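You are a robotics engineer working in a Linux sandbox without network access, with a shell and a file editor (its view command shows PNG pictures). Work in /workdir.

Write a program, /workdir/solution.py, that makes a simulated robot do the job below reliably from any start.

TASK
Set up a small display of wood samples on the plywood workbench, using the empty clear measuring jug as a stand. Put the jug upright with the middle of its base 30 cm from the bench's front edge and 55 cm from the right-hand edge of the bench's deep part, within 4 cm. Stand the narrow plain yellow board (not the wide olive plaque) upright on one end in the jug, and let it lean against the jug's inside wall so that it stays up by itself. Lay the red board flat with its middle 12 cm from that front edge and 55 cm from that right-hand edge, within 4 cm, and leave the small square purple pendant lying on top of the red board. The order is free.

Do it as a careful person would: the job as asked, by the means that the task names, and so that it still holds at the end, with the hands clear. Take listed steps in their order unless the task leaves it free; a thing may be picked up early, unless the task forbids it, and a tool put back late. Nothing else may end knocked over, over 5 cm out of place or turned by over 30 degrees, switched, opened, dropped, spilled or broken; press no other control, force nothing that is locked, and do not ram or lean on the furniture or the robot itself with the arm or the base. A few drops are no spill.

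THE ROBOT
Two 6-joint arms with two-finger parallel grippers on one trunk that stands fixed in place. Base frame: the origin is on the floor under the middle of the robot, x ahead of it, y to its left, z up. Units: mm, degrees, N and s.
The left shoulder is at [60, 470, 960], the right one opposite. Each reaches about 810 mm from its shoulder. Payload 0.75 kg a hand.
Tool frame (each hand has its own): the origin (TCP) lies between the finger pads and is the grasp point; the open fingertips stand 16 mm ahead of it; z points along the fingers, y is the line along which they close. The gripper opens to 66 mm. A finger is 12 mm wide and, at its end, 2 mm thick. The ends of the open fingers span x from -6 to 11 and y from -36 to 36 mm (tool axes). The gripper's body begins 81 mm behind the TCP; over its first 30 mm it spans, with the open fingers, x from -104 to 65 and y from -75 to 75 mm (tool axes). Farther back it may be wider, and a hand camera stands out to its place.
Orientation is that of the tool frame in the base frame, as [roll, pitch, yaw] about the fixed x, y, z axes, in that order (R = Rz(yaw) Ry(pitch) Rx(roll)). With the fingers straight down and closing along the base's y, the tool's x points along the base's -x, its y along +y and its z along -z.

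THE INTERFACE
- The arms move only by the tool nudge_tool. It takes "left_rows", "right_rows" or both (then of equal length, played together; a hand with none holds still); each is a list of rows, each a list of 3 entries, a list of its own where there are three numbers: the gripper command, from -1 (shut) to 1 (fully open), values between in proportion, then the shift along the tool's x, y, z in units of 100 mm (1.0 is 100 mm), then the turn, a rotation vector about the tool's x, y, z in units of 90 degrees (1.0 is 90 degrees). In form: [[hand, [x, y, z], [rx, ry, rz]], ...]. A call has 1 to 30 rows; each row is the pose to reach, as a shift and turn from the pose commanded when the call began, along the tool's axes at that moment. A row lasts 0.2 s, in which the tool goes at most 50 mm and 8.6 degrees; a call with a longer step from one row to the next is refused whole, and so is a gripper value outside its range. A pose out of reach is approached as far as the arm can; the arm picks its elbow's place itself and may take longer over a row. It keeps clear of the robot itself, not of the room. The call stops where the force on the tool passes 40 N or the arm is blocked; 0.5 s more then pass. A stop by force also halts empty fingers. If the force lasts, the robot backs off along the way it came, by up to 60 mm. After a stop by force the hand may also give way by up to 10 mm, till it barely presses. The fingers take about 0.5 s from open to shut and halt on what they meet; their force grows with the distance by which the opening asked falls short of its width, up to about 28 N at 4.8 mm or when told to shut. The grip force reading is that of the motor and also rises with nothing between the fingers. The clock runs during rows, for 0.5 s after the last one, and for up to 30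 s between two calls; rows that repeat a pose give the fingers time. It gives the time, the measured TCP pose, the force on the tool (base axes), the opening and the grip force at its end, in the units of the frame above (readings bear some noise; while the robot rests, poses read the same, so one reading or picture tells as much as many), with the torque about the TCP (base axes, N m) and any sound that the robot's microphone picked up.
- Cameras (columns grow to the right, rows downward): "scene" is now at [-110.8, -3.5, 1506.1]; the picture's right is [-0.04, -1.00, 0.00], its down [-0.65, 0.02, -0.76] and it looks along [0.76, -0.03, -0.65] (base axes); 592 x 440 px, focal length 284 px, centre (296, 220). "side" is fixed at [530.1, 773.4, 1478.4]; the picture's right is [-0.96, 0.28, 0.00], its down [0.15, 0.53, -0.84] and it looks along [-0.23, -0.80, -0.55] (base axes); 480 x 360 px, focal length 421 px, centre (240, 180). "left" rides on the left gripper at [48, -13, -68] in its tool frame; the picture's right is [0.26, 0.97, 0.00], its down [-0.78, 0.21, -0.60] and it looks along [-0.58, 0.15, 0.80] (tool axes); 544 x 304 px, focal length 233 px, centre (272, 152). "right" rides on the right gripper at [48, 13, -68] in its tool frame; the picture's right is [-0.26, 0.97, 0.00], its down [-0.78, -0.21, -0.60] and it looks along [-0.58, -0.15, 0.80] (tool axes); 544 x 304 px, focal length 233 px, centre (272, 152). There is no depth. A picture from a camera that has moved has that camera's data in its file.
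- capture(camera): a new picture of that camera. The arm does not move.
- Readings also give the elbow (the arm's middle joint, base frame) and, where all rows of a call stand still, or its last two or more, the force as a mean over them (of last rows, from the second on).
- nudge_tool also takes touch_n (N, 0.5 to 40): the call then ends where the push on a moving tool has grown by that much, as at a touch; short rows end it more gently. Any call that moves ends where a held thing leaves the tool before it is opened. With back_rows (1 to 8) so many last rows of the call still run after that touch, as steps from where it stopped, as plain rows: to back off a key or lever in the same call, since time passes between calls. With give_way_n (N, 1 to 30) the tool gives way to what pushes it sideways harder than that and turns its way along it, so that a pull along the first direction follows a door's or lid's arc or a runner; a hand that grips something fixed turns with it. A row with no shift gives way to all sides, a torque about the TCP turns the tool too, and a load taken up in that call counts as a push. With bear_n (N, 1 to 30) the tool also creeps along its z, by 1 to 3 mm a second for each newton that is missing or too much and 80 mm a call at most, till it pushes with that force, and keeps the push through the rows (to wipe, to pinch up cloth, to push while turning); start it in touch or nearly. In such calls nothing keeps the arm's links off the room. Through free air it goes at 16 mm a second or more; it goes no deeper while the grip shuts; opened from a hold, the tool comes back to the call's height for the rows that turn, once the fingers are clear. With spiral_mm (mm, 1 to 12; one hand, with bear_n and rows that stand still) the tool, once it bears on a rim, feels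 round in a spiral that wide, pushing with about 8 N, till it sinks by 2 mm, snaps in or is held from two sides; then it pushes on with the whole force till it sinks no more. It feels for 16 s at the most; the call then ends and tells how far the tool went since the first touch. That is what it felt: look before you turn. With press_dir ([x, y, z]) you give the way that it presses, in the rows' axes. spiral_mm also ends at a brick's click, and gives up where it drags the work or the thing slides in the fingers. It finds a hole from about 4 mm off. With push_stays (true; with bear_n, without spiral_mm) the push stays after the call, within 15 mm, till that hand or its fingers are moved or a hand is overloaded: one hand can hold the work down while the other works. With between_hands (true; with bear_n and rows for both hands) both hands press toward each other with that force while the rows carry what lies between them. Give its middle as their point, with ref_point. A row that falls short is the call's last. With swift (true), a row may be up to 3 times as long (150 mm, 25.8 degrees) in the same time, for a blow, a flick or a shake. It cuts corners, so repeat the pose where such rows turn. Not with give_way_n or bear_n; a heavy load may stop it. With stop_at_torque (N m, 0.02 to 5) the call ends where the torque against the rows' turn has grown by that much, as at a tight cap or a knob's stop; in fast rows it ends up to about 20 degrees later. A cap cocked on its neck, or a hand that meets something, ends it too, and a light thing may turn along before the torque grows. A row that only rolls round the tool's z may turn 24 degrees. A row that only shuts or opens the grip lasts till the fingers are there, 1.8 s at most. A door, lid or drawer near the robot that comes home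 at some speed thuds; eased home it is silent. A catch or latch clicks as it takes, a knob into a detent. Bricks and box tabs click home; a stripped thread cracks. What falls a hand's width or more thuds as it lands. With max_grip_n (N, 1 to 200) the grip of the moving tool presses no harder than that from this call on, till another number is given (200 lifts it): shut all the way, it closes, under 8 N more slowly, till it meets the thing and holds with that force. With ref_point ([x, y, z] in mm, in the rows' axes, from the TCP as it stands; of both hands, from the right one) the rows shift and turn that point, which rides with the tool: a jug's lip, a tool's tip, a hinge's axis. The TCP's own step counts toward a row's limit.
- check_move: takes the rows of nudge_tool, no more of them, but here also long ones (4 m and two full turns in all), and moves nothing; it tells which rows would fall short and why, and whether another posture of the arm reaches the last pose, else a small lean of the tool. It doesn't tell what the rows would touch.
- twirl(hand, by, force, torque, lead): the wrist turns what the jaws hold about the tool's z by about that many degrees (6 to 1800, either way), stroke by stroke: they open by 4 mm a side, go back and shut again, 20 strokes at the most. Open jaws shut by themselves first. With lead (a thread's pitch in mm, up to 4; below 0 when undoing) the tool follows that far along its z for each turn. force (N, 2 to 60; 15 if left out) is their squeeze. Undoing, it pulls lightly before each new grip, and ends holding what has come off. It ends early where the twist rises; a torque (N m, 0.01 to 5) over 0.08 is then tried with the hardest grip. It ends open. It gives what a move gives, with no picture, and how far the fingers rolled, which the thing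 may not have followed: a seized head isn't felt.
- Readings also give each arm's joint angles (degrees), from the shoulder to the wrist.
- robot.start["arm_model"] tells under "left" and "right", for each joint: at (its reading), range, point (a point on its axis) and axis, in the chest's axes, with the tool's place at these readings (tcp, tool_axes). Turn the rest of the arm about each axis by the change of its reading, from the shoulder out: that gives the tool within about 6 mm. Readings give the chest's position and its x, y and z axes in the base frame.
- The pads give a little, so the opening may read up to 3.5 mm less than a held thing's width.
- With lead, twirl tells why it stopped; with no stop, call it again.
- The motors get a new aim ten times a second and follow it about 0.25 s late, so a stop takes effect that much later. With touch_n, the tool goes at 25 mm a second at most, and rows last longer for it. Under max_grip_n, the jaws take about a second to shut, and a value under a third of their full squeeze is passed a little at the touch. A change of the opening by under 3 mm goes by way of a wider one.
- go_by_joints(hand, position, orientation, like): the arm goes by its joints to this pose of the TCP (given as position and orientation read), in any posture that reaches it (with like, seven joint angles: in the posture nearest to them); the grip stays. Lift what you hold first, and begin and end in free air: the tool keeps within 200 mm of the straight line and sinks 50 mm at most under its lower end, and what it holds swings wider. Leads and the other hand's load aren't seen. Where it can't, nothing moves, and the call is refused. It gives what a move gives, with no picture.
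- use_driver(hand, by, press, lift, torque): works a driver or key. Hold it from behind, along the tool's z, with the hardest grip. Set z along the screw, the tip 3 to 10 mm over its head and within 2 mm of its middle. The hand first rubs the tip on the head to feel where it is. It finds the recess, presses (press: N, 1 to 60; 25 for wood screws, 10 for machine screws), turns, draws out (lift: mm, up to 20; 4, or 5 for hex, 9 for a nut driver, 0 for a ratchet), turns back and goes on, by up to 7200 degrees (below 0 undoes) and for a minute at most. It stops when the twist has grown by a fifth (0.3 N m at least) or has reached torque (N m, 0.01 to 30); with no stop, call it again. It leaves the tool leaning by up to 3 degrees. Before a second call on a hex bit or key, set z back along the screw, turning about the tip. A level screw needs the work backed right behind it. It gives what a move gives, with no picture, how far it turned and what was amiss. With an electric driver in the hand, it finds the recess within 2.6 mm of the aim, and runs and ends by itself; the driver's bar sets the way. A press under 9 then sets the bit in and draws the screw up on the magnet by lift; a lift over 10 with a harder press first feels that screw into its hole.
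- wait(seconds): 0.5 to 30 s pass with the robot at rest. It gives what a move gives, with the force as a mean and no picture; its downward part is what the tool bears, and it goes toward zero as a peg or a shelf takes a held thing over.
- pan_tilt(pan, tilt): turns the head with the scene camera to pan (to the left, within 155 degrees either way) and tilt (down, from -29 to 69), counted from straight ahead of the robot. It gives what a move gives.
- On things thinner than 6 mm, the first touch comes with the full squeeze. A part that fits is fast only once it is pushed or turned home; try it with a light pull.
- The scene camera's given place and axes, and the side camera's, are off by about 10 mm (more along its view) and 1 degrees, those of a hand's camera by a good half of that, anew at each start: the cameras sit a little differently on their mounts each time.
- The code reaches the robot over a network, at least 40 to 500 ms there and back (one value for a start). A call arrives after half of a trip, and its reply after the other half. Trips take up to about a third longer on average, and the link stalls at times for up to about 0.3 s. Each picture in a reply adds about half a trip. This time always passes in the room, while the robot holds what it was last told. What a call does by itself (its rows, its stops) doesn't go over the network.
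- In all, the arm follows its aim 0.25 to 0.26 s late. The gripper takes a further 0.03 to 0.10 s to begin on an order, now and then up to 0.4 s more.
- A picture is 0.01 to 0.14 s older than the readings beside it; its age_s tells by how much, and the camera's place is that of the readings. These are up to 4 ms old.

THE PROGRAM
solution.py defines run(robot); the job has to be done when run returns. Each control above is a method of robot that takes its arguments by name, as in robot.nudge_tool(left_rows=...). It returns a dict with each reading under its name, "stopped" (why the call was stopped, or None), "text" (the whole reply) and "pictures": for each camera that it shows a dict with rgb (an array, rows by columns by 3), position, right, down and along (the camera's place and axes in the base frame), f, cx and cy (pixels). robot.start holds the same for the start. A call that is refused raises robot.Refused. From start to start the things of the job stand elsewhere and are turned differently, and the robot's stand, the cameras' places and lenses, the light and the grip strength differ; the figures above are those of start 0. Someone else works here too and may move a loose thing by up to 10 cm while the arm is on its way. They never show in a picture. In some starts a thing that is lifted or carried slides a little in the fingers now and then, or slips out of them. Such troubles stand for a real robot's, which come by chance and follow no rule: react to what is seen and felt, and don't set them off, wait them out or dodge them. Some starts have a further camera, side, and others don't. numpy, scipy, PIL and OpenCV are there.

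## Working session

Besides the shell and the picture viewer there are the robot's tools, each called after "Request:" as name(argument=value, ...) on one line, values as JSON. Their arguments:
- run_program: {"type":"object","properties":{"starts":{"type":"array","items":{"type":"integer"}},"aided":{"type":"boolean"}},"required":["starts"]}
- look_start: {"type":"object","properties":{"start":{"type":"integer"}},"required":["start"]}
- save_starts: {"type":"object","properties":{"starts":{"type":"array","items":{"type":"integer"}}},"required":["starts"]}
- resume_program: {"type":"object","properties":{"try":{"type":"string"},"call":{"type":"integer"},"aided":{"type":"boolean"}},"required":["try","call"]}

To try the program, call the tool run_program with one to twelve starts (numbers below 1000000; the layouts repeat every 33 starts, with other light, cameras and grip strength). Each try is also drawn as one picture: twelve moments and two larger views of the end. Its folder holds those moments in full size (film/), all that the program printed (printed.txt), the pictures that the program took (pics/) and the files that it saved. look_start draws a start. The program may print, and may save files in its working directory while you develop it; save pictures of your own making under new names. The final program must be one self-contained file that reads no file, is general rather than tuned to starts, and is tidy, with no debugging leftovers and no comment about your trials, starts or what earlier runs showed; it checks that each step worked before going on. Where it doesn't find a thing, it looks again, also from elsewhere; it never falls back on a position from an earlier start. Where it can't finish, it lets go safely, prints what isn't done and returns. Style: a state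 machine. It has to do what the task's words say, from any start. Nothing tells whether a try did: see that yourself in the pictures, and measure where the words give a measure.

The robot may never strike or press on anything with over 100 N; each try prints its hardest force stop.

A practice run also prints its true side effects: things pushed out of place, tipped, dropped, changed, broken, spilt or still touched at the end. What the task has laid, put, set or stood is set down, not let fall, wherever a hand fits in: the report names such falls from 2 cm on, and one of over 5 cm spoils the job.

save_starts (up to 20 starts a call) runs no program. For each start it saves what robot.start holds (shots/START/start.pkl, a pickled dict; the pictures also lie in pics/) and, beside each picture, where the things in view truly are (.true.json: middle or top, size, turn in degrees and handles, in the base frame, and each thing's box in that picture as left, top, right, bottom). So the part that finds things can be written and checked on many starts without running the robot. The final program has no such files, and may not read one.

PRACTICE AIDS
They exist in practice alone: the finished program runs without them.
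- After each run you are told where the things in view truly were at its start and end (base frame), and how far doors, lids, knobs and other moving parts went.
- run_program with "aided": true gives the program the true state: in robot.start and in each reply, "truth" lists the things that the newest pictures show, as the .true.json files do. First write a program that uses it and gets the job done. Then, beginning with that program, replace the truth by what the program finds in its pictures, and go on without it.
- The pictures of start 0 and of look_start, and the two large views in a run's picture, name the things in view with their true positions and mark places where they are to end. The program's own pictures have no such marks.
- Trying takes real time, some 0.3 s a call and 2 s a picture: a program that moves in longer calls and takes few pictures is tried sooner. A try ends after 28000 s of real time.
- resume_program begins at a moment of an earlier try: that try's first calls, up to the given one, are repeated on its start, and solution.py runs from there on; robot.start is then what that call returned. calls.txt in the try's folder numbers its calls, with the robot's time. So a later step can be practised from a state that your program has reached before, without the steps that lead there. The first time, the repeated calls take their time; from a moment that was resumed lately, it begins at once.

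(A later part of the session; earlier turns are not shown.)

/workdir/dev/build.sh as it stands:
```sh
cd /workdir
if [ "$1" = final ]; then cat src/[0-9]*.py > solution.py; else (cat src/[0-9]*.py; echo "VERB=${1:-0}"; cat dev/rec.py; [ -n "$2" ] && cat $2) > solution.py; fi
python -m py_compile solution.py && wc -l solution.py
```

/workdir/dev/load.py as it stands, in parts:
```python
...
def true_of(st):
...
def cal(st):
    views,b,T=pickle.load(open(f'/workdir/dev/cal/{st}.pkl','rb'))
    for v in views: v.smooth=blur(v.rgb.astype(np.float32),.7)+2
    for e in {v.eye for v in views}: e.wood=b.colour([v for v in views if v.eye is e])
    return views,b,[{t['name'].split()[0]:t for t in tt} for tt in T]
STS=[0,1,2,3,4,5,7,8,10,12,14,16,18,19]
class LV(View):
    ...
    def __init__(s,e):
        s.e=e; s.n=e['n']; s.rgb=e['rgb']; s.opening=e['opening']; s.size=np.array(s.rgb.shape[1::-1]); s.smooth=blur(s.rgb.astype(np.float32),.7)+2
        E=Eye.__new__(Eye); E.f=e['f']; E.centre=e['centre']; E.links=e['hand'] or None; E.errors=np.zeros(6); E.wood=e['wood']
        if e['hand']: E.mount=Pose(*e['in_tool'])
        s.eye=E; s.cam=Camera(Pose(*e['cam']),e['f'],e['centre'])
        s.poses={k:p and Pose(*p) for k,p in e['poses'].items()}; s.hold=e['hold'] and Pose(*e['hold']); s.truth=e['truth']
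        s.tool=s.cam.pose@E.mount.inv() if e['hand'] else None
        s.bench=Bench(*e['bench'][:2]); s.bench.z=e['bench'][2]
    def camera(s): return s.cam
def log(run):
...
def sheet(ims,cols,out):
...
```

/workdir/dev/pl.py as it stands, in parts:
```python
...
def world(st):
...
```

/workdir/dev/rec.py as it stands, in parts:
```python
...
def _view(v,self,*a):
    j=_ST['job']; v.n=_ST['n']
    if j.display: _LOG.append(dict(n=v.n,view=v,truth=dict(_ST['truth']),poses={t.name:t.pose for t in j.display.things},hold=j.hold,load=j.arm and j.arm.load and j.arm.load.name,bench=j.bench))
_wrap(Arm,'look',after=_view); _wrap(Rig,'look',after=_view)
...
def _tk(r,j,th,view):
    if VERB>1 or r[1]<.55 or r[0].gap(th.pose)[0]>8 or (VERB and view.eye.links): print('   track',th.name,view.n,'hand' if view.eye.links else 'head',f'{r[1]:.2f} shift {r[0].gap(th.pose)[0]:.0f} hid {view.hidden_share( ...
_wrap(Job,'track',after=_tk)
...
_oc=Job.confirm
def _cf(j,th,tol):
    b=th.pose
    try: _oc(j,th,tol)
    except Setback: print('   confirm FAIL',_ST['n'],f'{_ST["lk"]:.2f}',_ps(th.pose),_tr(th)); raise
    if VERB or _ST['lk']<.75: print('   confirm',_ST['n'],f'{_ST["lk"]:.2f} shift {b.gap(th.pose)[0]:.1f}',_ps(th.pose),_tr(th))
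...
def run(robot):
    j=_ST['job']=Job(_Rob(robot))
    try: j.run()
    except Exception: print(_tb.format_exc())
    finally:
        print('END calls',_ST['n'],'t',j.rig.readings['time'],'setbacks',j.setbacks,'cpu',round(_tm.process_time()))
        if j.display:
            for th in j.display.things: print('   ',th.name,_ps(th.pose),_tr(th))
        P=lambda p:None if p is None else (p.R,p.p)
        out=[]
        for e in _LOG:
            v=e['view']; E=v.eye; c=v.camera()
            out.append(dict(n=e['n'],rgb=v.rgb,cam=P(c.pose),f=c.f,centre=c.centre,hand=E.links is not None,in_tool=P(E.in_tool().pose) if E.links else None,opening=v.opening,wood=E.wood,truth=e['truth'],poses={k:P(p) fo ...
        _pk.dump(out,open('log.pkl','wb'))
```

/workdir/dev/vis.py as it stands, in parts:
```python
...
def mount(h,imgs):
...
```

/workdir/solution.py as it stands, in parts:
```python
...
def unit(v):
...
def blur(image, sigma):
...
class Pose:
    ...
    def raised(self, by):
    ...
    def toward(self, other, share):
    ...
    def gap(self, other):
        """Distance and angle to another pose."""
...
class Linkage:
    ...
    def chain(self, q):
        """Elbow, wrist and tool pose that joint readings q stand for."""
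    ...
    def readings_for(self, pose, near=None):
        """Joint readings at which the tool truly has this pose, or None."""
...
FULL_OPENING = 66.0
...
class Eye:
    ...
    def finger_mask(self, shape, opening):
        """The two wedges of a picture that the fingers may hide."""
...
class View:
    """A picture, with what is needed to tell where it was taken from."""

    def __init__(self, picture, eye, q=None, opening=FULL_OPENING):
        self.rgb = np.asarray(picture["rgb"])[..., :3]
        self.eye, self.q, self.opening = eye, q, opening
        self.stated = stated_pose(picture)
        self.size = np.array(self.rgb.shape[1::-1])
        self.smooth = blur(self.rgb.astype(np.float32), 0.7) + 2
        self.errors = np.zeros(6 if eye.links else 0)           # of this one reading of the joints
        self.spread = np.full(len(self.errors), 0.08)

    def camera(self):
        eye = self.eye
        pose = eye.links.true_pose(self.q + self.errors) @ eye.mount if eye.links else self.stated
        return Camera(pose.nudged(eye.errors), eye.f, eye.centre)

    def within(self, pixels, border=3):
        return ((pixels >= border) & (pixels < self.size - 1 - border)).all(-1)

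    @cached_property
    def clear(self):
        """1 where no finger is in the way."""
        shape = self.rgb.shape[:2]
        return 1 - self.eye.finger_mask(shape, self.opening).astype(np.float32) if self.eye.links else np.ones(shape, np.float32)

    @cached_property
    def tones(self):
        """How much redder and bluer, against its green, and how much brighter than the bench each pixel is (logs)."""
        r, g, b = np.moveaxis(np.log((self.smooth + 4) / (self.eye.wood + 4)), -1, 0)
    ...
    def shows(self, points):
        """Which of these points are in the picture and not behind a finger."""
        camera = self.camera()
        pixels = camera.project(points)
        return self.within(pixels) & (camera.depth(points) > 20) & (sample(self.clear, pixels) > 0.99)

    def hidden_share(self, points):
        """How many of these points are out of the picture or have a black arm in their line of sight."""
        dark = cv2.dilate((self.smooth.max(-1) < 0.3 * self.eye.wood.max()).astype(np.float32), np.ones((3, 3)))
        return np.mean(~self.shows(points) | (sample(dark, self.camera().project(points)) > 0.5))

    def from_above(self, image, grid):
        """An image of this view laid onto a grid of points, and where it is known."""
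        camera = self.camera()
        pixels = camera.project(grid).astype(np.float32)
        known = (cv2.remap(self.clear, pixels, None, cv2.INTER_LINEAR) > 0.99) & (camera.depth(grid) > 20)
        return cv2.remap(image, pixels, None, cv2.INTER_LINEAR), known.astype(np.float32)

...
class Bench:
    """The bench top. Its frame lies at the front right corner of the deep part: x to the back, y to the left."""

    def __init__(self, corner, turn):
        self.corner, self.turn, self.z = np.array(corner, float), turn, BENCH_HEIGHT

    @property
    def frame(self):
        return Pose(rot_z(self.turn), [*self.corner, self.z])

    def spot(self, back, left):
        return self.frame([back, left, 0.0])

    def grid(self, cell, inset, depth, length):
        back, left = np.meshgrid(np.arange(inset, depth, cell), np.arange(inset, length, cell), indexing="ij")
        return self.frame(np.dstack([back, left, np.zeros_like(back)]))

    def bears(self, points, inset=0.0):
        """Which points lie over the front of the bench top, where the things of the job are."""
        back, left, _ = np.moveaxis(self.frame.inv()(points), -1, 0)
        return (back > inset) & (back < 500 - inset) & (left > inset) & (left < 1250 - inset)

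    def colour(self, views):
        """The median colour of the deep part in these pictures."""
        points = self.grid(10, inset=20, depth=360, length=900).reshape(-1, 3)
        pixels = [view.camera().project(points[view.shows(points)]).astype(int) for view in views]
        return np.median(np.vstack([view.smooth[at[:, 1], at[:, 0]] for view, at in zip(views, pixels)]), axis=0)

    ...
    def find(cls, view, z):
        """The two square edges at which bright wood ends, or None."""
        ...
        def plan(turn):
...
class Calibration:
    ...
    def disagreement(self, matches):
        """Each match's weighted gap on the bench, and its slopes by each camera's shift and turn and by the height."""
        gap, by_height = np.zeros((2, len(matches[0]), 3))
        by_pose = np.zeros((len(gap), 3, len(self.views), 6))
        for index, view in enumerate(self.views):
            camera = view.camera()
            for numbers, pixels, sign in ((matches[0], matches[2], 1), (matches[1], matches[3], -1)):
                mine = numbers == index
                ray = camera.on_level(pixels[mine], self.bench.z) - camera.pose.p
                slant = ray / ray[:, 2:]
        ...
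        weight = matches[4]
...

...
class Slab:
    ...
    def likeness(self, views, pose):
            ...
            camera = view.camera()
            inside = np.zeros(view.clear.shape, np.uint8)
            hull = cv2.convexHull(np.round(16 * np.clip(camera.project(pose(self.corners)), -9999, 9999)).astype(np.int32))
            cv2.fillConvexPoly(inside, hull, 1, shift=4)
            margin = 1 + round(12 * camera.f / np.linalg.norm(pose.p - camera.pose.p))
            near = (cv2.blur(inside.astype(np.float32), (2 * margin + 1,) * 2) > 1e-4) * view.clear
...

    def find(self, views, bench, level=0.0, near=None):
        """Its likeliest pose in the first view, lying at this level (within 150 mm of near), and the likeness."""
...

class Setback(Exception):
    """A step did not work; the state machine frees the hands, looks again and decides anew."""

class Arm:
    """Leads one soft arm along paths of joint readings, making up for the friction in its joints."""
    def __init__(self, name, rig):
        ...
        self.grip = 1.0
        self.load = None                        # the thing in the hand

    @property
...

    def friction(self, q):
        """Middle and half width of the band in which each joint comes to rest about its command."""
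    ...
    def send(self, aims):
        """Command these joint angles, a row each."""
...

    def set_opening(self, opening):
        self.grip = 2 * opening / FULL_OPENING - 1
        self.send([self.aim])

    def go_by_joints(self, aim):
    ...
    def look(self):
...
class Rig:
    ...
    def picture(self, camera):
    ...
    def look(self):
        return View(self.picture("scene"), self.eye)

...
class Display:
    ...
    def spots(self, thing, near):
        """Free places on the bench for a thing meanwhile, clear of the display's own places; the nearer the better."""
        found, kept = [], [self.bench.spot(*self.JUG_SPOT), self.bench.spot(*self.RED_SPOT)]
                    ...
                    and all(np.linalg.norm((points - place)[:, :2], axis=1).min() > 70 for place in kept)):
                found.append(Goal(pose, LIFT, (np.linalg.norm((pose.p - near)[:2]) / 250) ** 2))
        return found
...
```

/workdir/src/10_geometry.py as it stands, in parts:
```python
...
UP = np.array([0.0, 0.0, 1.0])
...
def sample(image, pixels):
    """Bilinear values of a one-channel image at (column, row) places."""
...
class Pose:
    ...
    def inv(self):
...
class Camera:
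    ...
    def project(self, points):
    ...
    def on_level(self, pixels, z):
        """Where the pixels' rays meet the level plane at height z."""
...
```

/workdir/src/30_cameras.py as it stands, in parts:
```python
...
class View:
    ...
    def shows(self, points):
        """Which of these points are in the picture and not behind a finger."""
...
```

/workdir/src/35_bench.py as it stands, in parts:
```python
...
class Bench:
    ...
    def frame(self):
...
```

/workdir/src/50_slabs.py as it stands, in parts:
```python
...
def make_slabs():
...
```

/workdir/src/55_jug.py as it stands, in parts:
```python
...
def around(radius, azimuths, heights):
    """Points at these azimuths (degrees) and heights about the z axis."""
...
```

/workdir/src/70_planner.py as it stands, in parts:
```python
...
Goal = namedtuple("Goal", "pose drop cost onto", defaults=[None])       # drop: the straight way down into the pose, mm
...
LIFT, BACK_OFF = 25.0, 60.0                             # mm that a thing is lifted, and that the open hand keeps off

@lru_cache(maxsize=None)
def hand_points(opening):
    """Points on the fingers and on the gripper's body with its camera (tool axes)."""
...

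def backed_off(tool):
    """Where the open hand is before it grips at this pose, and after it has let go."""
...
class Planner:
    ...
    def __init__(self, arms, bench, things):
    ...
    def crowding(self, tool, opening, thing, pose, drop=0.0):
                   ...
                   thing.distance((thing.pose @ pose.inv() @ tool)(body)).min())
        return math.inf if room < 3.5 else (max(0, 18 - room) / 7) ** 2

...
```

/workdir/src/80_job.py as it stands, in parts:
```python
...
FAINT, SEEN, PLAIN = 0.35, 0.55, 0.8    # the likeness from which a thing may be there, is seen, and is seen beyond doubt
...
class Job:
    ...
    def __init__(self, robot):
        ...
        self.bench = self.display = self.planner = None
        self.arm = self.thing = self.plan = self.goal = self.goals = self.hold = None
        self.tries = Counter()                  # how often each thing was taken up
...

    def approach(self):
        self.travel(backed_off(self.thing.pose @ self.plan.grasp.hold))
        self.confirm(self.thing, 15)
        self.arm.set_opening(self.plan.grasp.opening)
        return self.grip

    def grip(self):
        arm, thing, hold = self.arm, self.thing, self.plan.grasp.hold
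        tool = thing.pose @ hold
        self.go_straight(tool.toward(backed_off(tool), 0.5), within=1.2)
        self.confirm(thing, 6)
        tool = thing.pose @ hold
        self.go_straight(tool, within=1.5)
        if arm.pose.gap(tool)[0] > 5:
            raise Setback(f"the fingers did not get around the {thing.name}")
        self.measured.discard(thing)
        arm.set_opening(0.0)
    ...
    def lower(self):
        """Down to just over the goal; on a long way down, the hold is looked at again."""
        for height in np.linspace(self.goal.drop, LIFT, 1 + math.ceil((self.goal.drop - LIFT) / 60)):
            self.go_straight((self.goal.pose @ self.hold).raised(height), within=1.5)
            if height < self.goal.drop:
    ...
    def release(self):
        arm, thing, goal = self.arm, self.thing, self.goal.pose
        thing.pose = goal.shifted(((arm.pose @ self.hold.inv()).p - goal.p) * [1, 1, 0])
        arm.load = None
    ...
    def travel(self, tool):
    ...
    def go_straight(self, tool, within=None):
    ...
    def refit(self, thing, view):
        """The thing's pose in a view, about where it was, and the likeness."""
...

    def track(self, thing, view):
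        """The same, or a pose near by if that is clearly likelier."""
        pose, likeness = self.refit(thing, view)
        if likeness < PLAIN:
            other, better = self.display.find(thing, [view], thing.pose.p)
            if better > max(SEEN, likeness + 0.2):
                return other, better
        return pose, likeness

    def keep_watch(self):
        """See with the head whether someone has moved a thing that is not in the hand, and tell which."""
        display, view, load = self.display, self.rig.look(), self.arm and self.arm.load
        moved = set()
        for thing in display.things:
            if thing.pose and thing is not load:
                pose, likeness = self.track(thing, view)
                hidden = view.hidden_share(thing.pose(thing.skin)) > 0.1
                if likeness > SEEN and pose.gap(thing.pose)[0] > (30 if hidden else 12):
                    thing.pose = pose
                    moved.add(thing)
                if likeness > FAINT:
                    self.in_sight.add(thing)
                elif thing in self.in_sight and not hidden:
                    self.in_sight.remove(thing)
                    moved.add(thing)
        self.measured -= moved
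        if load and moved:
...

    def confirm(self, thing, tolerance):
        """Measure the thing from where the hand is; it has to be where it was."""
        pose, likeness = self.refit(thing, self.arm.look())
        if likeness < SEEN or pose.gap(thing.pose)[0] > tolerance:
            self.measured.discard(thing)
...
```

View /workdir/v/a.png

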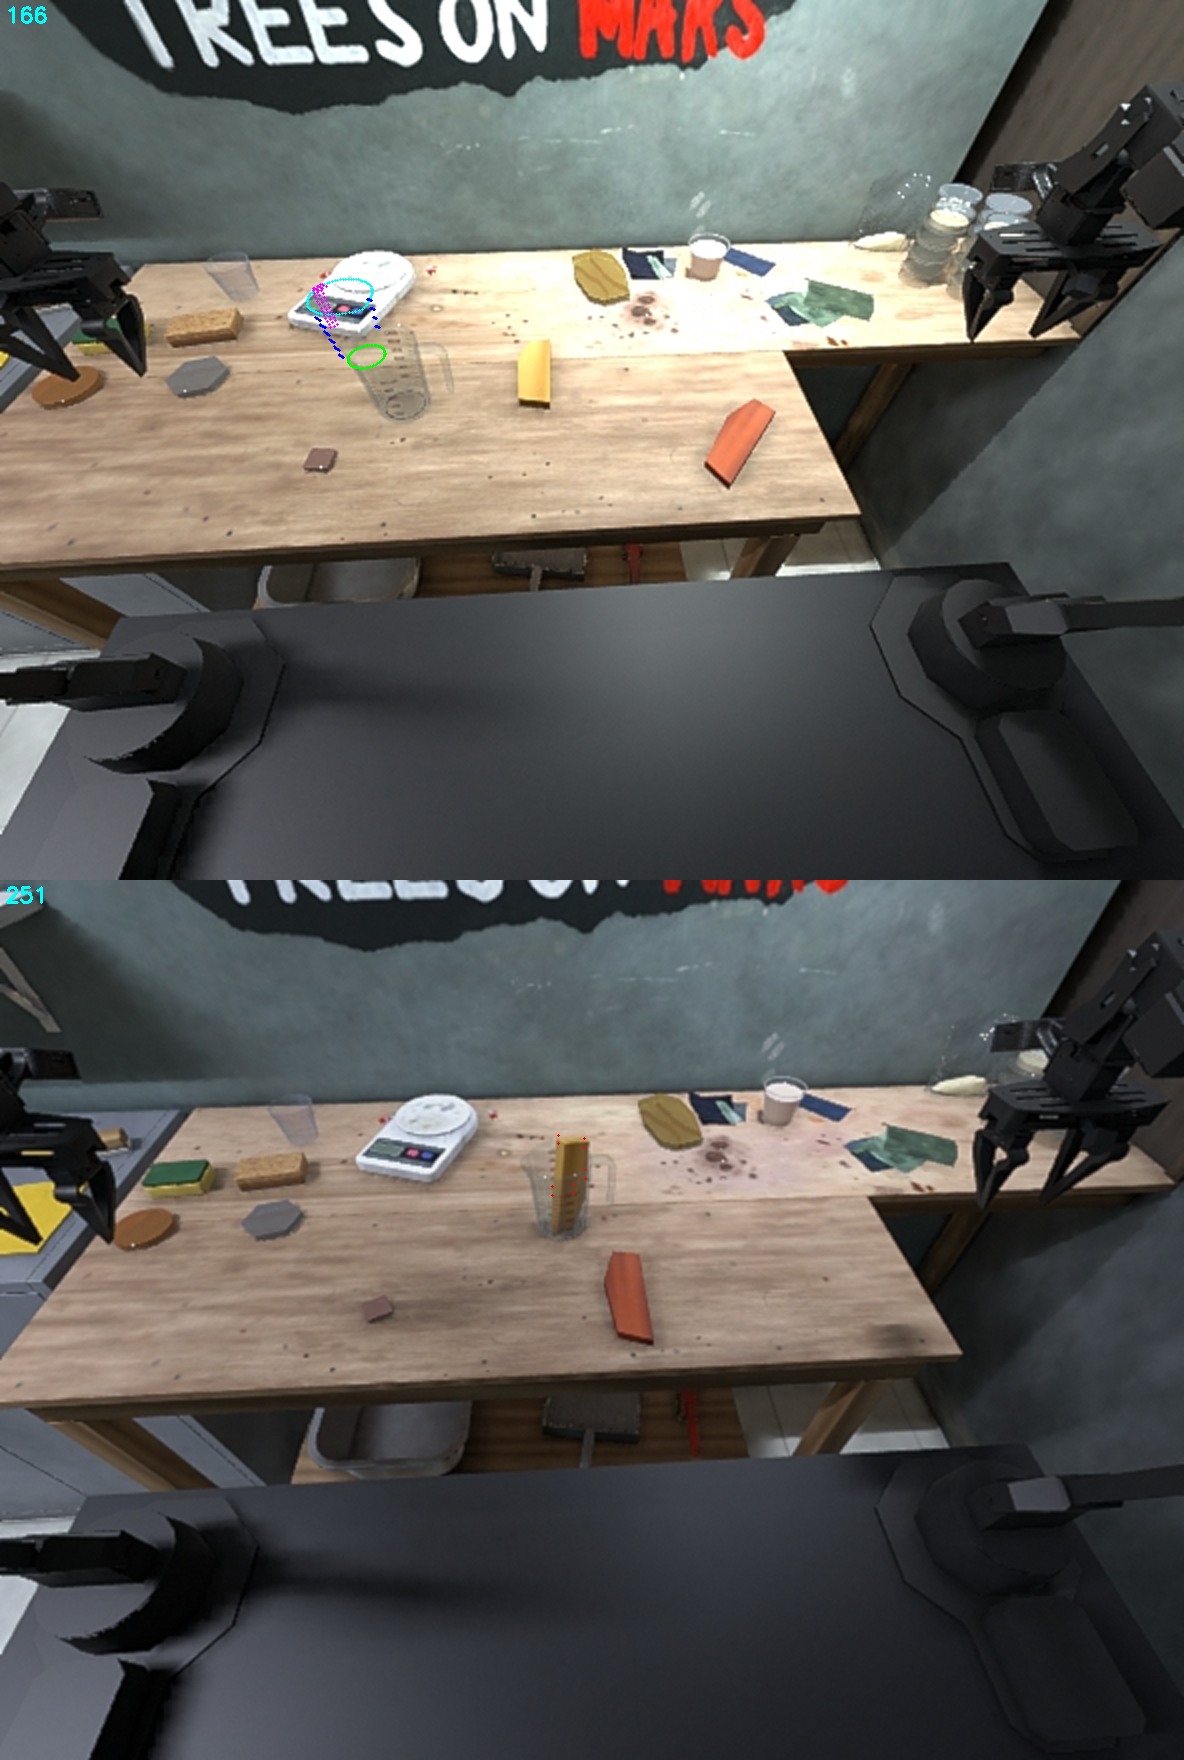

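```bash
cd /workdir && cat > /tmp/q.py <<'E'
exec(open('dev/load.py').read())
V3,_=log('015_start3'); v=V3[251]
o=v.bench.frame.inv()(v.cam.on_level(np.array([335.,120]),908)); print(o)
def tones(v,pts):
    ok=v.shows(pts)
    if ok.mean()<.5: return None
    px=v.camera().project(pts[ok]); return np.array([np.median(sample(t,px)) for t in v.tones]).round(2)
disc=around(np.array([5,12.])[:,None],np.arange(0,360,45),0.)
for st in STS:
    views,b,T=cal(st); out=[]
    y=np.array(true_of(st)['yellow']['centre'])+UP*9; ol=b.frame(o)
    for E in {v.eye for v in views}:
        A=[t for t in (tones(v,y+disc) for v in views if v.eye is E) if t is not None]; B=[t for t in (tones(v,ol+2*disc) for v in views if v.eye is E) if t is not None]
        out.append(('hand' if E.links else 'HEAD')+f' Y{np.median(A,0) if A else ""} O{np.median(B,0) if B else ""}')
    print(st,' | '.join(sorted(out)))
for run in ('015_start3','015_start7','015_start9','015_start10'):
    V,_=log(run); Y=make_slabs()[0]
    for n,v in V.items():
        p=v.poses['yellow board']
        if p and abs(p.R[2,0])>.8 and n%5==0:
            print(run,n,v.eye.links,tones(v,p(np.c_[np.linspace(-70,-45,9),np.zeros((9,2))])),tones(v,p(np.c_[np.linspace(-20,50,9),np.zeros((9,2))])))
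E
python /tmp/q.py 2>&1 | cut -c1-230 | head -70
```

```text
[598.94 306.94   8.45]
0 HEAD Y[ 0.06 -0.39  0.08] O[ 0.05 -0.36 -0.2 ] | hand Y[ 0.05 -0.32  0.08] O[ 0.05 -0.36 -0.18] | hand Y[ 0.06 -0.36  0.1 ] O[ 0.06 -0.33 -0.28]
1 HEAD Y[ 0.05 -0.34  0.14] O[ 0.04 -0.37 -0.11] | hand Y[ 0.06 -0.38  0.06] O[ 0.07 -0.36 -0.23] | hand Y[ 0.06 -0.38  0.13] O[ 0.05 -0.39 -0.08]
2 HEAD Y[ 0.05 -0.42  0.2 ] O[ 0.04 -0.38 -0.11] | hand Y[ 0.07 -0.39  0.21] O[ 0.08 -0.36 -0.22] | hand Y[ 0.07 -0.42  0.23] O[ 0.05 -0.38 -0.18]
3 HEAD Y[ 0.05 -0.36  0.21] O[ 0.05 -0.34 -0.21] | hand Y[ 0.05 -0.37  0.22] O[ 0.07 -0.34 -0.27] | hand Y[ 0.06 -0.37  0.22] O[ 0.07 -0.3  -0.25]
4 HEAD Y[ 0.04 -0.34  0.13] O[ 0.04 -0.38 -0.12] | hand Y[ 0.06 -0.38  0.11] O[ 0.06 -0.38 -0.19] | hand Y[ 0.08 -0.4  -0.1 ] O[ 0.06 -0.39 -0.08]
5 HEAD Y[ 0.06 -0.36  0.16] O[ 0.05 -0.37 -0.15] | hand Y[ 0.07 -0.39  0.21] O[ 0.08 -0.39 -0.1 ] | hand Y[ 0.08 -0.4   0.18] O[ 0.08 -0.34 -0.19]
7 HEAD Y[-0.06 -0.4   0.22] O[ 0.04 -0.37 -0.11] | hand Y[ 0.06 -0.38  0.17] O[ 0.08 -0.37 -0.28] | hand Y[ 0.07 -0.44  0.2 ] O[ 0.04 -0.37 -0.12]
8 HEAD Y[ 0.04 -0.36  0.22] O[ 0.04 -0.38 -0.14] | hand Y[ 0.05 -0.35  0.2 ] O[ 0.05 -0.36 -0.06] | hand Y[ 0.06 -0.34  0.19] O[ 0.08 -0.36 -0.22]
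10 HEAD Y[ 0.04 -0.37  0.29] O[ 0.06 -0.35 -0.16] | hand Y[ 0.05 -0.36  0.23] O[ 0.06 -0.31 -0.24] | hand Y[ 0.05 -0.38  0.36] O[ 0.07 -0.35 -0.06]
12 HEAD Y[ 0.05 -0.37  0.16] O[ 0.05 -0.36 -0.18] | hand Y[ 0.06 -0.37 -0.03] O[ 0.06 -0.36 -0.18] | hand Y[ 0.06 -0.41  0.12] O[ 0.06 -0.31 -0.3 ]
14 HEAD Y[-0.01 -0.28  0.18] O[ 0.05 -0.38 -0.13] | hand Y[ 0.01 -0.31  0.2 ] O[ 0.07 -0.37 -0.22] | hand Y[ 0.06 -0.37  0.23] O[ 0.08 -0.39 -0.07]
16 HEAD Y[ 0.04 -0.34  0.11] O[ 0.03 -0.38 -0.1 ] | hand Y[ 0.04 -0.39  0.13] O[ 0.05 -0.37 -0.09] | hand Y[ 0.05 -0.35  0.09] O[ 0.07 -0.36 -0.14]
18 HEAD Y[ 0.01 -0.31  0.16] O[ 0.05 -0.38 -0.14] | hand Y[ 0.03 -0.33  0.2 ] O[ 0.08 -0.38 -0.16] | hand Y[ 0.06 -0.35  0.26] O[ 0.08 -0.4   0.  ]
19 HEAD Y[ 0.03 -0.34  0.18] O[ 0.04 -0.38 -0.12] | hand Y[ 0.05 -0.35  0.15] O[ 0.07 -0.37 -0.2 ] | hand Y[ 0.08 -0.38  0.16] O[ 0.06 -0.39 -0.11]
015_start3 195 True [ 0.18 -0.55 -0.62] None
015_start3 210 True None None
015_start3 300 True [ 0.16 -0.54 -0.62] [ 0.09 -0.27 -0.58]
015_start3 375 True None None
015_start3 395 True None None
015_start3 435 True [ 0.19 -0.57 -0.58] [ 0.09 -0.29 -0.51]
015_start3 460 None [ 0.18 -0.57 -0.64] [ 0.14 -0.29 -0.68]
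015_start3 510 None [ 0.18 -0.57 -0.64] [ 0.14 -0.28 -0.68]
015_start3 535 True None None
015_start7 430 True None None
015_start7 435 True None None
015_start7 450 None [ 0.02 -0.29  0.05] [ 0.15 -0.28 -0.91]
015_start7 480 True [ 0.22 -0.57 -0.83] [ 0.16 -0.24 -0.86]
015_start7 495 True None None
015_start7 500 True None None
015_start7 505 None [ 0.01 -0.29  0.06] [-0.16  0.16 -0.79]
015_start7 510 None [ 0.01 -0.29  0.06] [-0.16  0.17 -0.91]
015_start7 540 True [ 0.16 -0.47 -0.66] [ 0.1  -0.3  -0.66]
015_start7 555 None [ 0.   -0.3   0.15] [ 0.14 -0.29 -0.86]
015_start7 580 True None None
015_start7 585 True None None
015_start7 590 True None None
015_start7 595 True None None
015_start7 615 None [ 0.01 -0.3   0.14] [ 0.14 -0.3  -0.85]
015_start7 625 True None None
015_start7 635 True None None
015_start7 645 None [-0.01 -0.3   0.16] [-0.16  0.19 -0.93]
015_start7 680 True None None
015_start7 685 True None None
015_start7 690 None [-0.01 -0.3   0.16] [-0.08  0.11 -0.89]
015_start7 695 None [-0.01 -0.31  0.16] [ 0.15 -0.3  -0.87]
015_start7 725 None [-0.02 -0.24  0.11] [ 0.15 -0.32 -0.84]
015_start7 735 True None None
015_start7 780 None [ 0.   -0.3   0.15] [ 0.15 -0.29 -0.87]
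015_start7 800 None [-0.01 -0.3   0.16] [ 0.15 -0.3  -0.86]
015_start7 825 True None None
015_start7 850 None [-0.01 -0.3   0.16] [ 0.15 -0.29 -0.87]
015_start9 340 True None None
015_start9 370 None [ 0.13 -0.49 -0.29] [ 0.08 -0.3  -0.47]
015_start9 385 None [ 0.13 -0.49 -0.29] [ 0.08 -0.31 -0.46]
015_start9 425 None [ 0.13 -0.49 -0.3 ] [ 0.13 -0.37 -0.5 ]
015_start9 440 True None None
015_start9 445 None [ 0.13 -0.49 -0.28] [ 0.13 -0.37 -0.5 ]
015_start10 230 None [ 0.1  -0.45 -0.19] [ 0.1  -0.34 -0.47]
015_start10 265 True None None
015_start10 285 None [ 0.1  -0.45 -0.19] [ 0.11 -0.33 -0.46]
015_start10 295 True None [ 0.07 -0.25 -0.38]
015_start10 340 None [ 0.1  -0.46 -0.19] [ 0.09 -0.34 -0.41]
015_start10 355 None [ 0.1  -0.46 -0.18] [ 0.1  -0.35 -0.4 ]
015_start10 360 None [ 0.1  -0.45 -0.2 ] [-0.14  0.16 -0.99]
015_start10 380 True [ 0.11 -0.4  -0.21] None
```

```bash
cd /workdir && cat > /tmp/p.py <<'E'
import sys; sys.path.insert(0,'dev'); from ed import *
# geometric screens for the head's views
sub('30','''    def __init__(self, picture, eye, q=None, opening=FULL_OPENING):
        self.rgb = np.asarray(picture["rgb"])[..., :3]
        self.eye, self.q, self.opening = eye, q, opening
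''','''    def __init__(self, picture, eye, q=None, opening=FULL_OPENING, screens=()):
        self.rgb = np.asarray(picture["rgb"])[..., :3]
        self.eye, self.q, self.opening = eye, q, opening
        self.screens = screens                                  # convex bodies in front of the scene, as points
''')
cut('30','    @cached_property\n    def clear(self):','    @cached_property\n    def tones','''    def silhouette(self, points):
        """1 where the convex body with these points shows in the picture."""
        mask = np.zeros(self.rgb.shape[:2], np.uint8)
        pixels = np.round(16 * np.clip(self.camera().project(points), -9999, 9999)).astype(np.int32)
        return cv2.fillConvexPoly(mask, cv2.convexHull(pixels), 1, shift=4)

    @cached_property
    def clear(self):
        """1 where no part of the robot is in the way."""
        shape = self.rgb.shape[:2]
        masks = [self.eye.finger_mask(shape, self.opening) if self.eye.links else np.zeros(shape, np.uint8)]
        return 1 - np.max(masks + [self.silhouette(points) for points in self.screens], axis=0).astype(np.float32)

''')
sub('30','are in the picture and not behind a finger','are in the picture and not behind a part of the robot')
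cut('30','    def hidden_share(self','    def from_above','''    def apart(self, a, b):
        """How far two points lie from each other across the line of sight."""
        return np.linalg.norm(np.cross(a - b, unit(a - self.camera().pose.p)))

''')
sub('50','''            inside = np.zeros(view.clear.shape, np.uint8)
            hull = cv2.convexHull(np.round(16 * np.clip(camera.project(pose(self.corners)), -9999, 9999)).astype(np.int32))
            cv2.fillConvexPoly(inside, hull, 1, shift=4)
''','')
sub('50','''            camera = view.camera()
            margin = 1''','''            camera, inside = view.camera(), view.silhouette(pose(self.corners))
            margin = 1''')
# hand shape moves to the arm's file
s=open('src/70_planner.py').read(); i=s.index('@lru_cache'); j=s.index('def backed_off'); hp=s[i:j]; open('src/70_planner.py','w').write(s[:i]+s[j:])
sub('60','class Setback(Exception):',hp+'class Setback(Exception):')
sub('60','''        self.load = None                        # the thing in the hand
''','''        self.load = self.hold = None            # the thing in the hand, and the tool's pose in its frame
''')
sub('60','''    def friction(self, q):''','''    @property
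    def load_pose(self):
        return self.pose @ self.hold.inv()

    def parts(self):
        """Point clouds that enclose the arm's links, its hand and its load."""
        elbow, wrist, _ = self.links.chain(self.q)
        ball = unit(np.array(list(product((-1, 0, 1), repeat=3)), float))
        fingers, body = (self.pose(points) for points in hand_points(round(self.opening)))
        small = [fingers, body] + ([self.load_pose(self.load.corners)] if self.load else [])
        return ([np.vstack([a + 55 * ball, b + 55 * ball]) for a, b in ((self.links.shoulder, elbow), (elbow, wrist))]
                + [(points[:, None] + 8 * ball[::2]).reshape(-1, 3) for points in small])

    def friction(self, q):''')
sub('60','self.load_pose(self.load.corners)','self.load_pose(self.load.skin)')
sub('60','return View(self.picture("scene"), self.eye)','return View(self.picture("scene"), self.eye, screens=[part for arm in self.arms for part in arm.parts()])')
# crowding: soft near touching
sub('70','return math.inf if room < 3.5 else (max(0, 18 - room) / 7) ** 2','return math.inf if room < 0.5 else (max(0, 18 - room) / 7) ** 2 + 3 * max(0, 4 - room) ** 2')
# spots nearer to the front
sub('75','found.append(Goal(pose, LIFT, (np.linalg.norm((pose.p - near)[:2]) / 250) ** 2))','found.append(Goal(pose, LIFT, (np.linalg.norm((pose.p - near)[:2]) / 250) ** 2 + (back / 180) ** 2))')
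sub('75','clear of the display\'s own places; the nearer the better."""','clear of the display\'s own places; best near by and in front."""')
# job
sub('80','self.goal = self.goals = self.hold = None','self.goal = self.goals = None')
cut('80','    def approach(self):','        if arm.pose.gap(tool)[0] > 5','''    def approach(self):
        """Bring the open hand to just over the thing, which is measured again on the way."""
        grasp = self.plan.grasp
        self.travel(backed_off(self.thing.pose @ grasp.hold))
        for _ in range(2):
            self.confirm(self.thing)
            self.arm.set_opening(grasp.opening)
            tool = self.thing.pose @ grasp.hold
            self.go_straight(tool.toward(backed_off(tool), 0.5), within=1.2)
        return self.grip

    def grip(self):
        arm, thing = self.arm, self.thing
        tool = thing.pose @ self.plan.grasp.hold
        self.go_straight(tool, within=1.5)
''')
s=open('src/80_job.py').read()
s=s.replace('(arm.pose @ self.hold.inv())','arm.load_pose').replace('arm.pose @ self.hold.inv()','arm.load_pose').replace('self.hold','arm.hold')
open('src/80_job.py','w').write(s)
sub('80','''        thing, before = self.thing, arm.hold
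        self.go_straight(self.arm.pose.raised(LIFT))''','''        arm, thing, before = self.arm, self.thing, self.arm.hold
        self.go_straight(arm.pose.raised(LIFT))''')
sub('80','arm, thing, before = self.arm, self.thing, arm.hold','arm, thing, before = self.arm, self.thing, self.arm.hold')
sub('80','''the hold is looked at again."""
''','''the hold is looked at again."""
        arm = self.arm
''')
sub('80','arm, level = self.arm, (self.goal.pose @ arm.hold).p[2]','arm, level = self.arm, (self.goal.pose @ self.arm.hold).p[2]')
cut('80','    def track(self','        self.measured -= moved','''    def track(self, thing, view):
        """The same, or a likelier pose near by if that one is in doubt; what stands up looks less plain than what lies."""
        pose, likeness = self.refit(thing, view)
        if likeness < (FAINT if thing is self.display.jug or abs(pose.R[2, 0]) > 0.7 else PLAIN):
            other, better = self.display.find(thing, [view], thing.pose.p)
            if better > max(SEEN, likeness + 0.12):
                return other, better
        return pose, likeness

    def keep_watch(self):
        """See with the head whether someone has moved a thing that is not in the hand or hidden by it, and tell which."""
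        display, view, load = self.display, self.rig.look(), self.arm and self.arm.load
        moved = set()
        for thing in display.things:
            if thing.pose and thing is not load and view.shows(thing.pose(thing.skin)).mean() > 0.85:
                pose, likeness = self.track(thing, view)
                if likeness > SEEN and view.apart(pose.p, thing.pose.p) > 14:
                    thing.pose = pose
                    moved.add(thing)
                if likeness > FAINT:
                    self.in_sight.add(thing)
                elif thing in self.in_sight:
                    self.in_sight.remove(thing)
                    moved.add(thing)
''')
sub('80','def confirm(self, thing, tolerance):','def confirm(self, thing):')
sub('80','pose.gap(thing.pose)[0] > tolerance','pose.gap(thing.pose)[0] > 15')
sub('60','''    def set_opening(self, opening):
        self.grip = 2 * opening / FULL_OPENING - 1
        self.send([self.aim])''','''    def set_opening(self, opening):
        self.grip, before = 2 * opening / FULL_OPENING - 1, self.grip
        if self.grip != before:
            self.send([self.aim])''')
# recorder
R='/workdir/dev/rec.py'
s=open(R).read()
s=s.replace('hold=j.hold,','hold=j.arm and j.arm.hold,').replace('j.hold','j.arm.hold').replace('hid {view.hidden_share(th.pose(th.skin)):.2f}','vis {view.shows(th.pose(th.skin)).mean():.2f}')
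s=s.replace('def _cf(j,th,tol):','def _cf(j,th):').replace('_oc(j,th,tol)','_oc(j,th)').replace("rgb=v.rgb,cam","rgb=v.rgb,screens=[x.astype('f4') for x in v.screens],cam")
open(R,'w').write(s)
sub('/workdir/dev/load.py',"s.e=e; s.n","s.screens=e.get('screens',()); s.e=e; s.n")
sub('/workdir/dev/load.py',"v.smooth=blur(v.rgb.astype(np.float32),.7)+2\n","v.smooth=blur(v.rgb.astype(np.float32),.7)+2; v.screens=()\n")
E
python /tmp/p.py && grep -n "arm.hold\|load_pose" src/80_job.py && bash dev/build.sh 0 && python -m pyflakes solution.py 2>&1 | head
cat > /tmp/q.py <<'E'
__name__='x'
exec(open('dev/pl.py').read())
ims=[]
for st,ns in ((3,(158,535)),(9,(141,444)),(7,(273,689))):
    D,P=world(st); V,_=log(f'015_start{st}')
    for n in ns:
        h,v=V[n],V[n+1]
        a=min(P.arms,key=lambda a:a.eye.mount.gap(h.eye.mount)[1]); q=a.links.readings_for(h.tool)
        A=Arm.__new__(Arm); A.links=a.links; A.name='x'; A.rig=type('R',(),{})(); A.rig.readings={'x_joint angles':np.insert(q,2,0),'x_width':h.opening}
        A.load=[t for t in D.things if t.name==h.e['load']][0]; A.hold=v.hold
        v.screens=A.parts(); im=v.rgb.copy(); e=cv2.morphologyEx(v.clear,cv2.MORPH_GRADIENT,np.ones((2,2)))>0; im[e]=(0,255,0); ims.append(im)
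        for t in D.things: t.pose=v.poses[t.name]
        print(st,n,[round(v.shows(t.pose(t.skin)).mean(),2) for t in D.things])
sheet(ims,3,'v/a.png')
E
python /tmp/q.py
```

```text
149:        arm.load, arm.hold = thing, thing.pose.inv() @ arm.pose
155:        arm, thing, before = self.arm, self.thing, self.arm.hold
158:        if thing is not self.display.jug and (arm.hold(PAD) - before(PAD)) @ thing.pose.R[2] > 0.4 * thing.thickness:
165:        arm, thing, before = self.arm, self.thing, self.arm.hold
166:        self.goal, _ = self.planner.best_goal(arm, thing, arm.hold, self.plan.grasp.opening, self.goals, arm.q)
169:        self.travel((self.goal.pose @ arm.hold).raised(self.goal.drop))
171:        changed = self.keep_watch() or max(arm.hold.gap(before)) > 6
179:            self.go_straight((self.goal.pose @ arm.hold).raised(height), within=1.5)
182:        self.go_straight((self.goal.pose @ arm.hold).raised(LIFT - 6))
187:        arm, level = self.arm, (self.goal.pose @ self.arm.hold).p[2]
200:        thing.pose = goal.shifted((arm.load_pose.p - goal.p) * [1, 1, 0])
226:            held = arm.load_pose
233:            thing.pose = self.display.flat_on(thing, arm.load_pose.p * [1, 1, 0] + UP * self.bench.z, 0.0)
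256:        path = self.planner.route(arm, arm.q, q, self.plan.grasp.opening if arm.load else arm.opening, arm.load, arm.hold)
372:            pose = thing.fit(views, arm.load_pose, GRIPPED, pivot=arm.pose @ Pose(p=PAD))
374:                arm.hold = pose.inv() @ arm.pose
1825 solution.py
python3.13: No module named pyflakes
3 158 [np.float64(1.0), np.float64(0.0), np.float64(0.3), np.float64(1.0)]
3 535 [np.float64(0.54), np.float64(0.59), np.float64(0.54), np.float64(1.0)]
9 141 [np.float64(0.01), np.float64(0.22), np.float64(0.01), np.float64(1.0)]
9 444 [np.float64(0.44), np.float64(0.57), np.float64(0.54), np.float64(0.64)]
7 273 [np.float64(0.07), np.float64(0.0), np.float64(1.0), np.float64(0.03)]
7 689 [np.float64(0.02), np.float64(0.0), np.float64(0.67), np.float64(1.0)]
```

View /workdir/v/a.png

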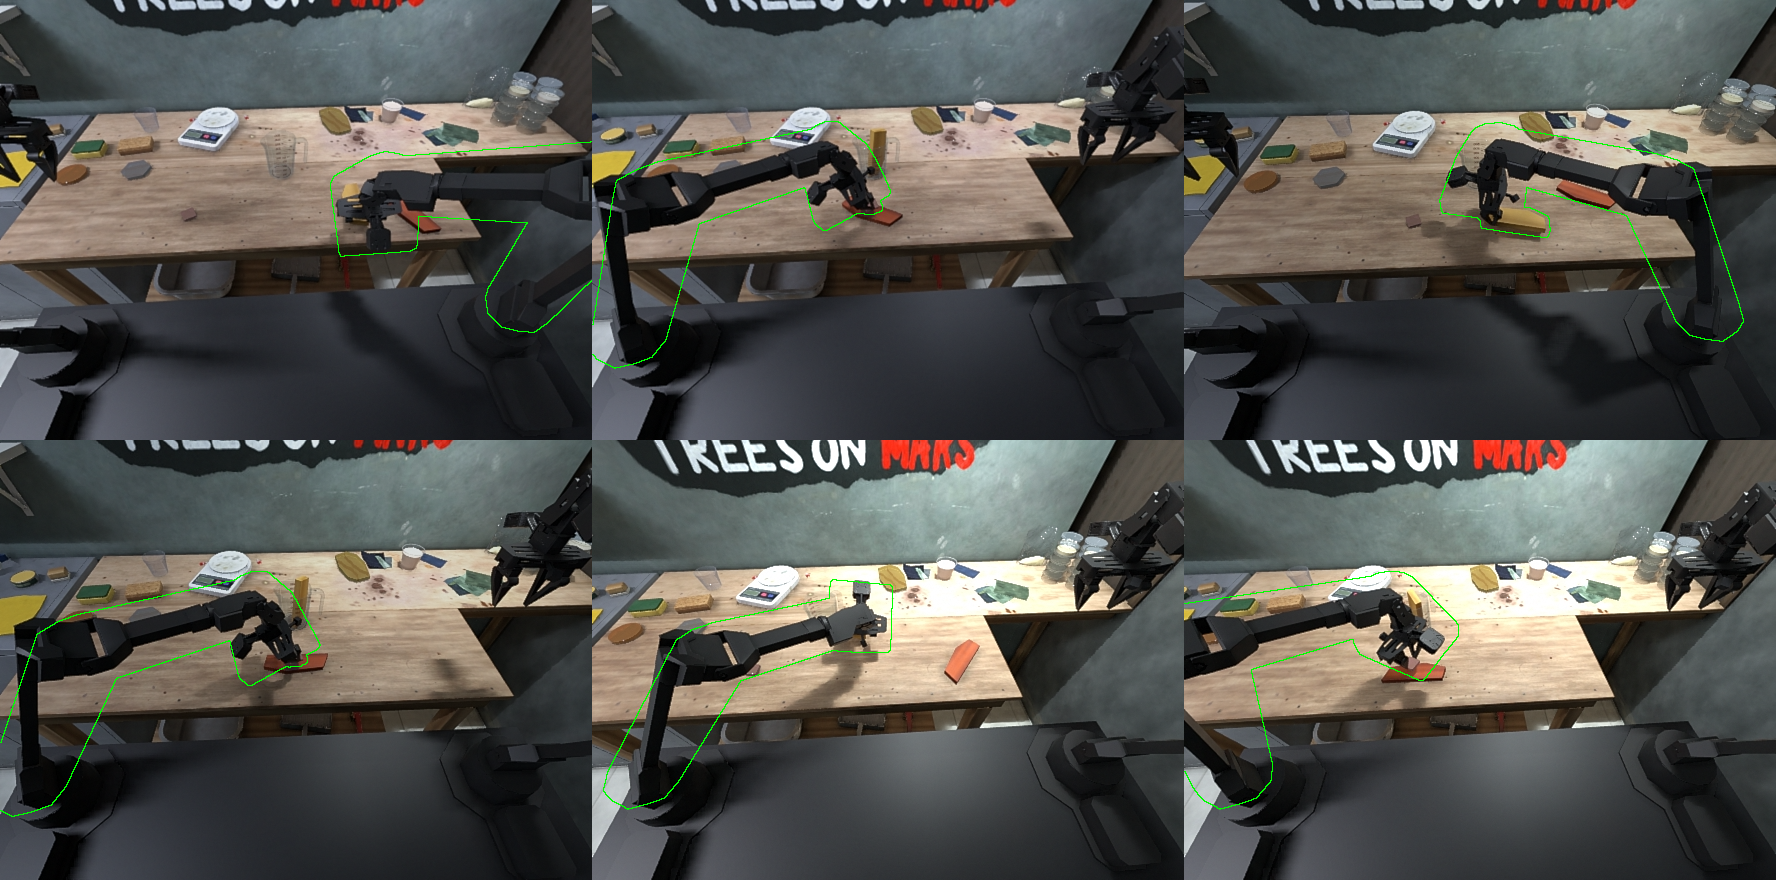

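```bash
cd /workdir && sed -i 's/a + 55 \* ball, b + 55 \* ball/a + 44 * ball, b + 44 * ball/; s/points\[:, None\] + 8 \* ball/points[:, None] + 5 * ball/' src/60_arm.py && bash dev/build.sh 0
```

```text
1825 solution.py
```

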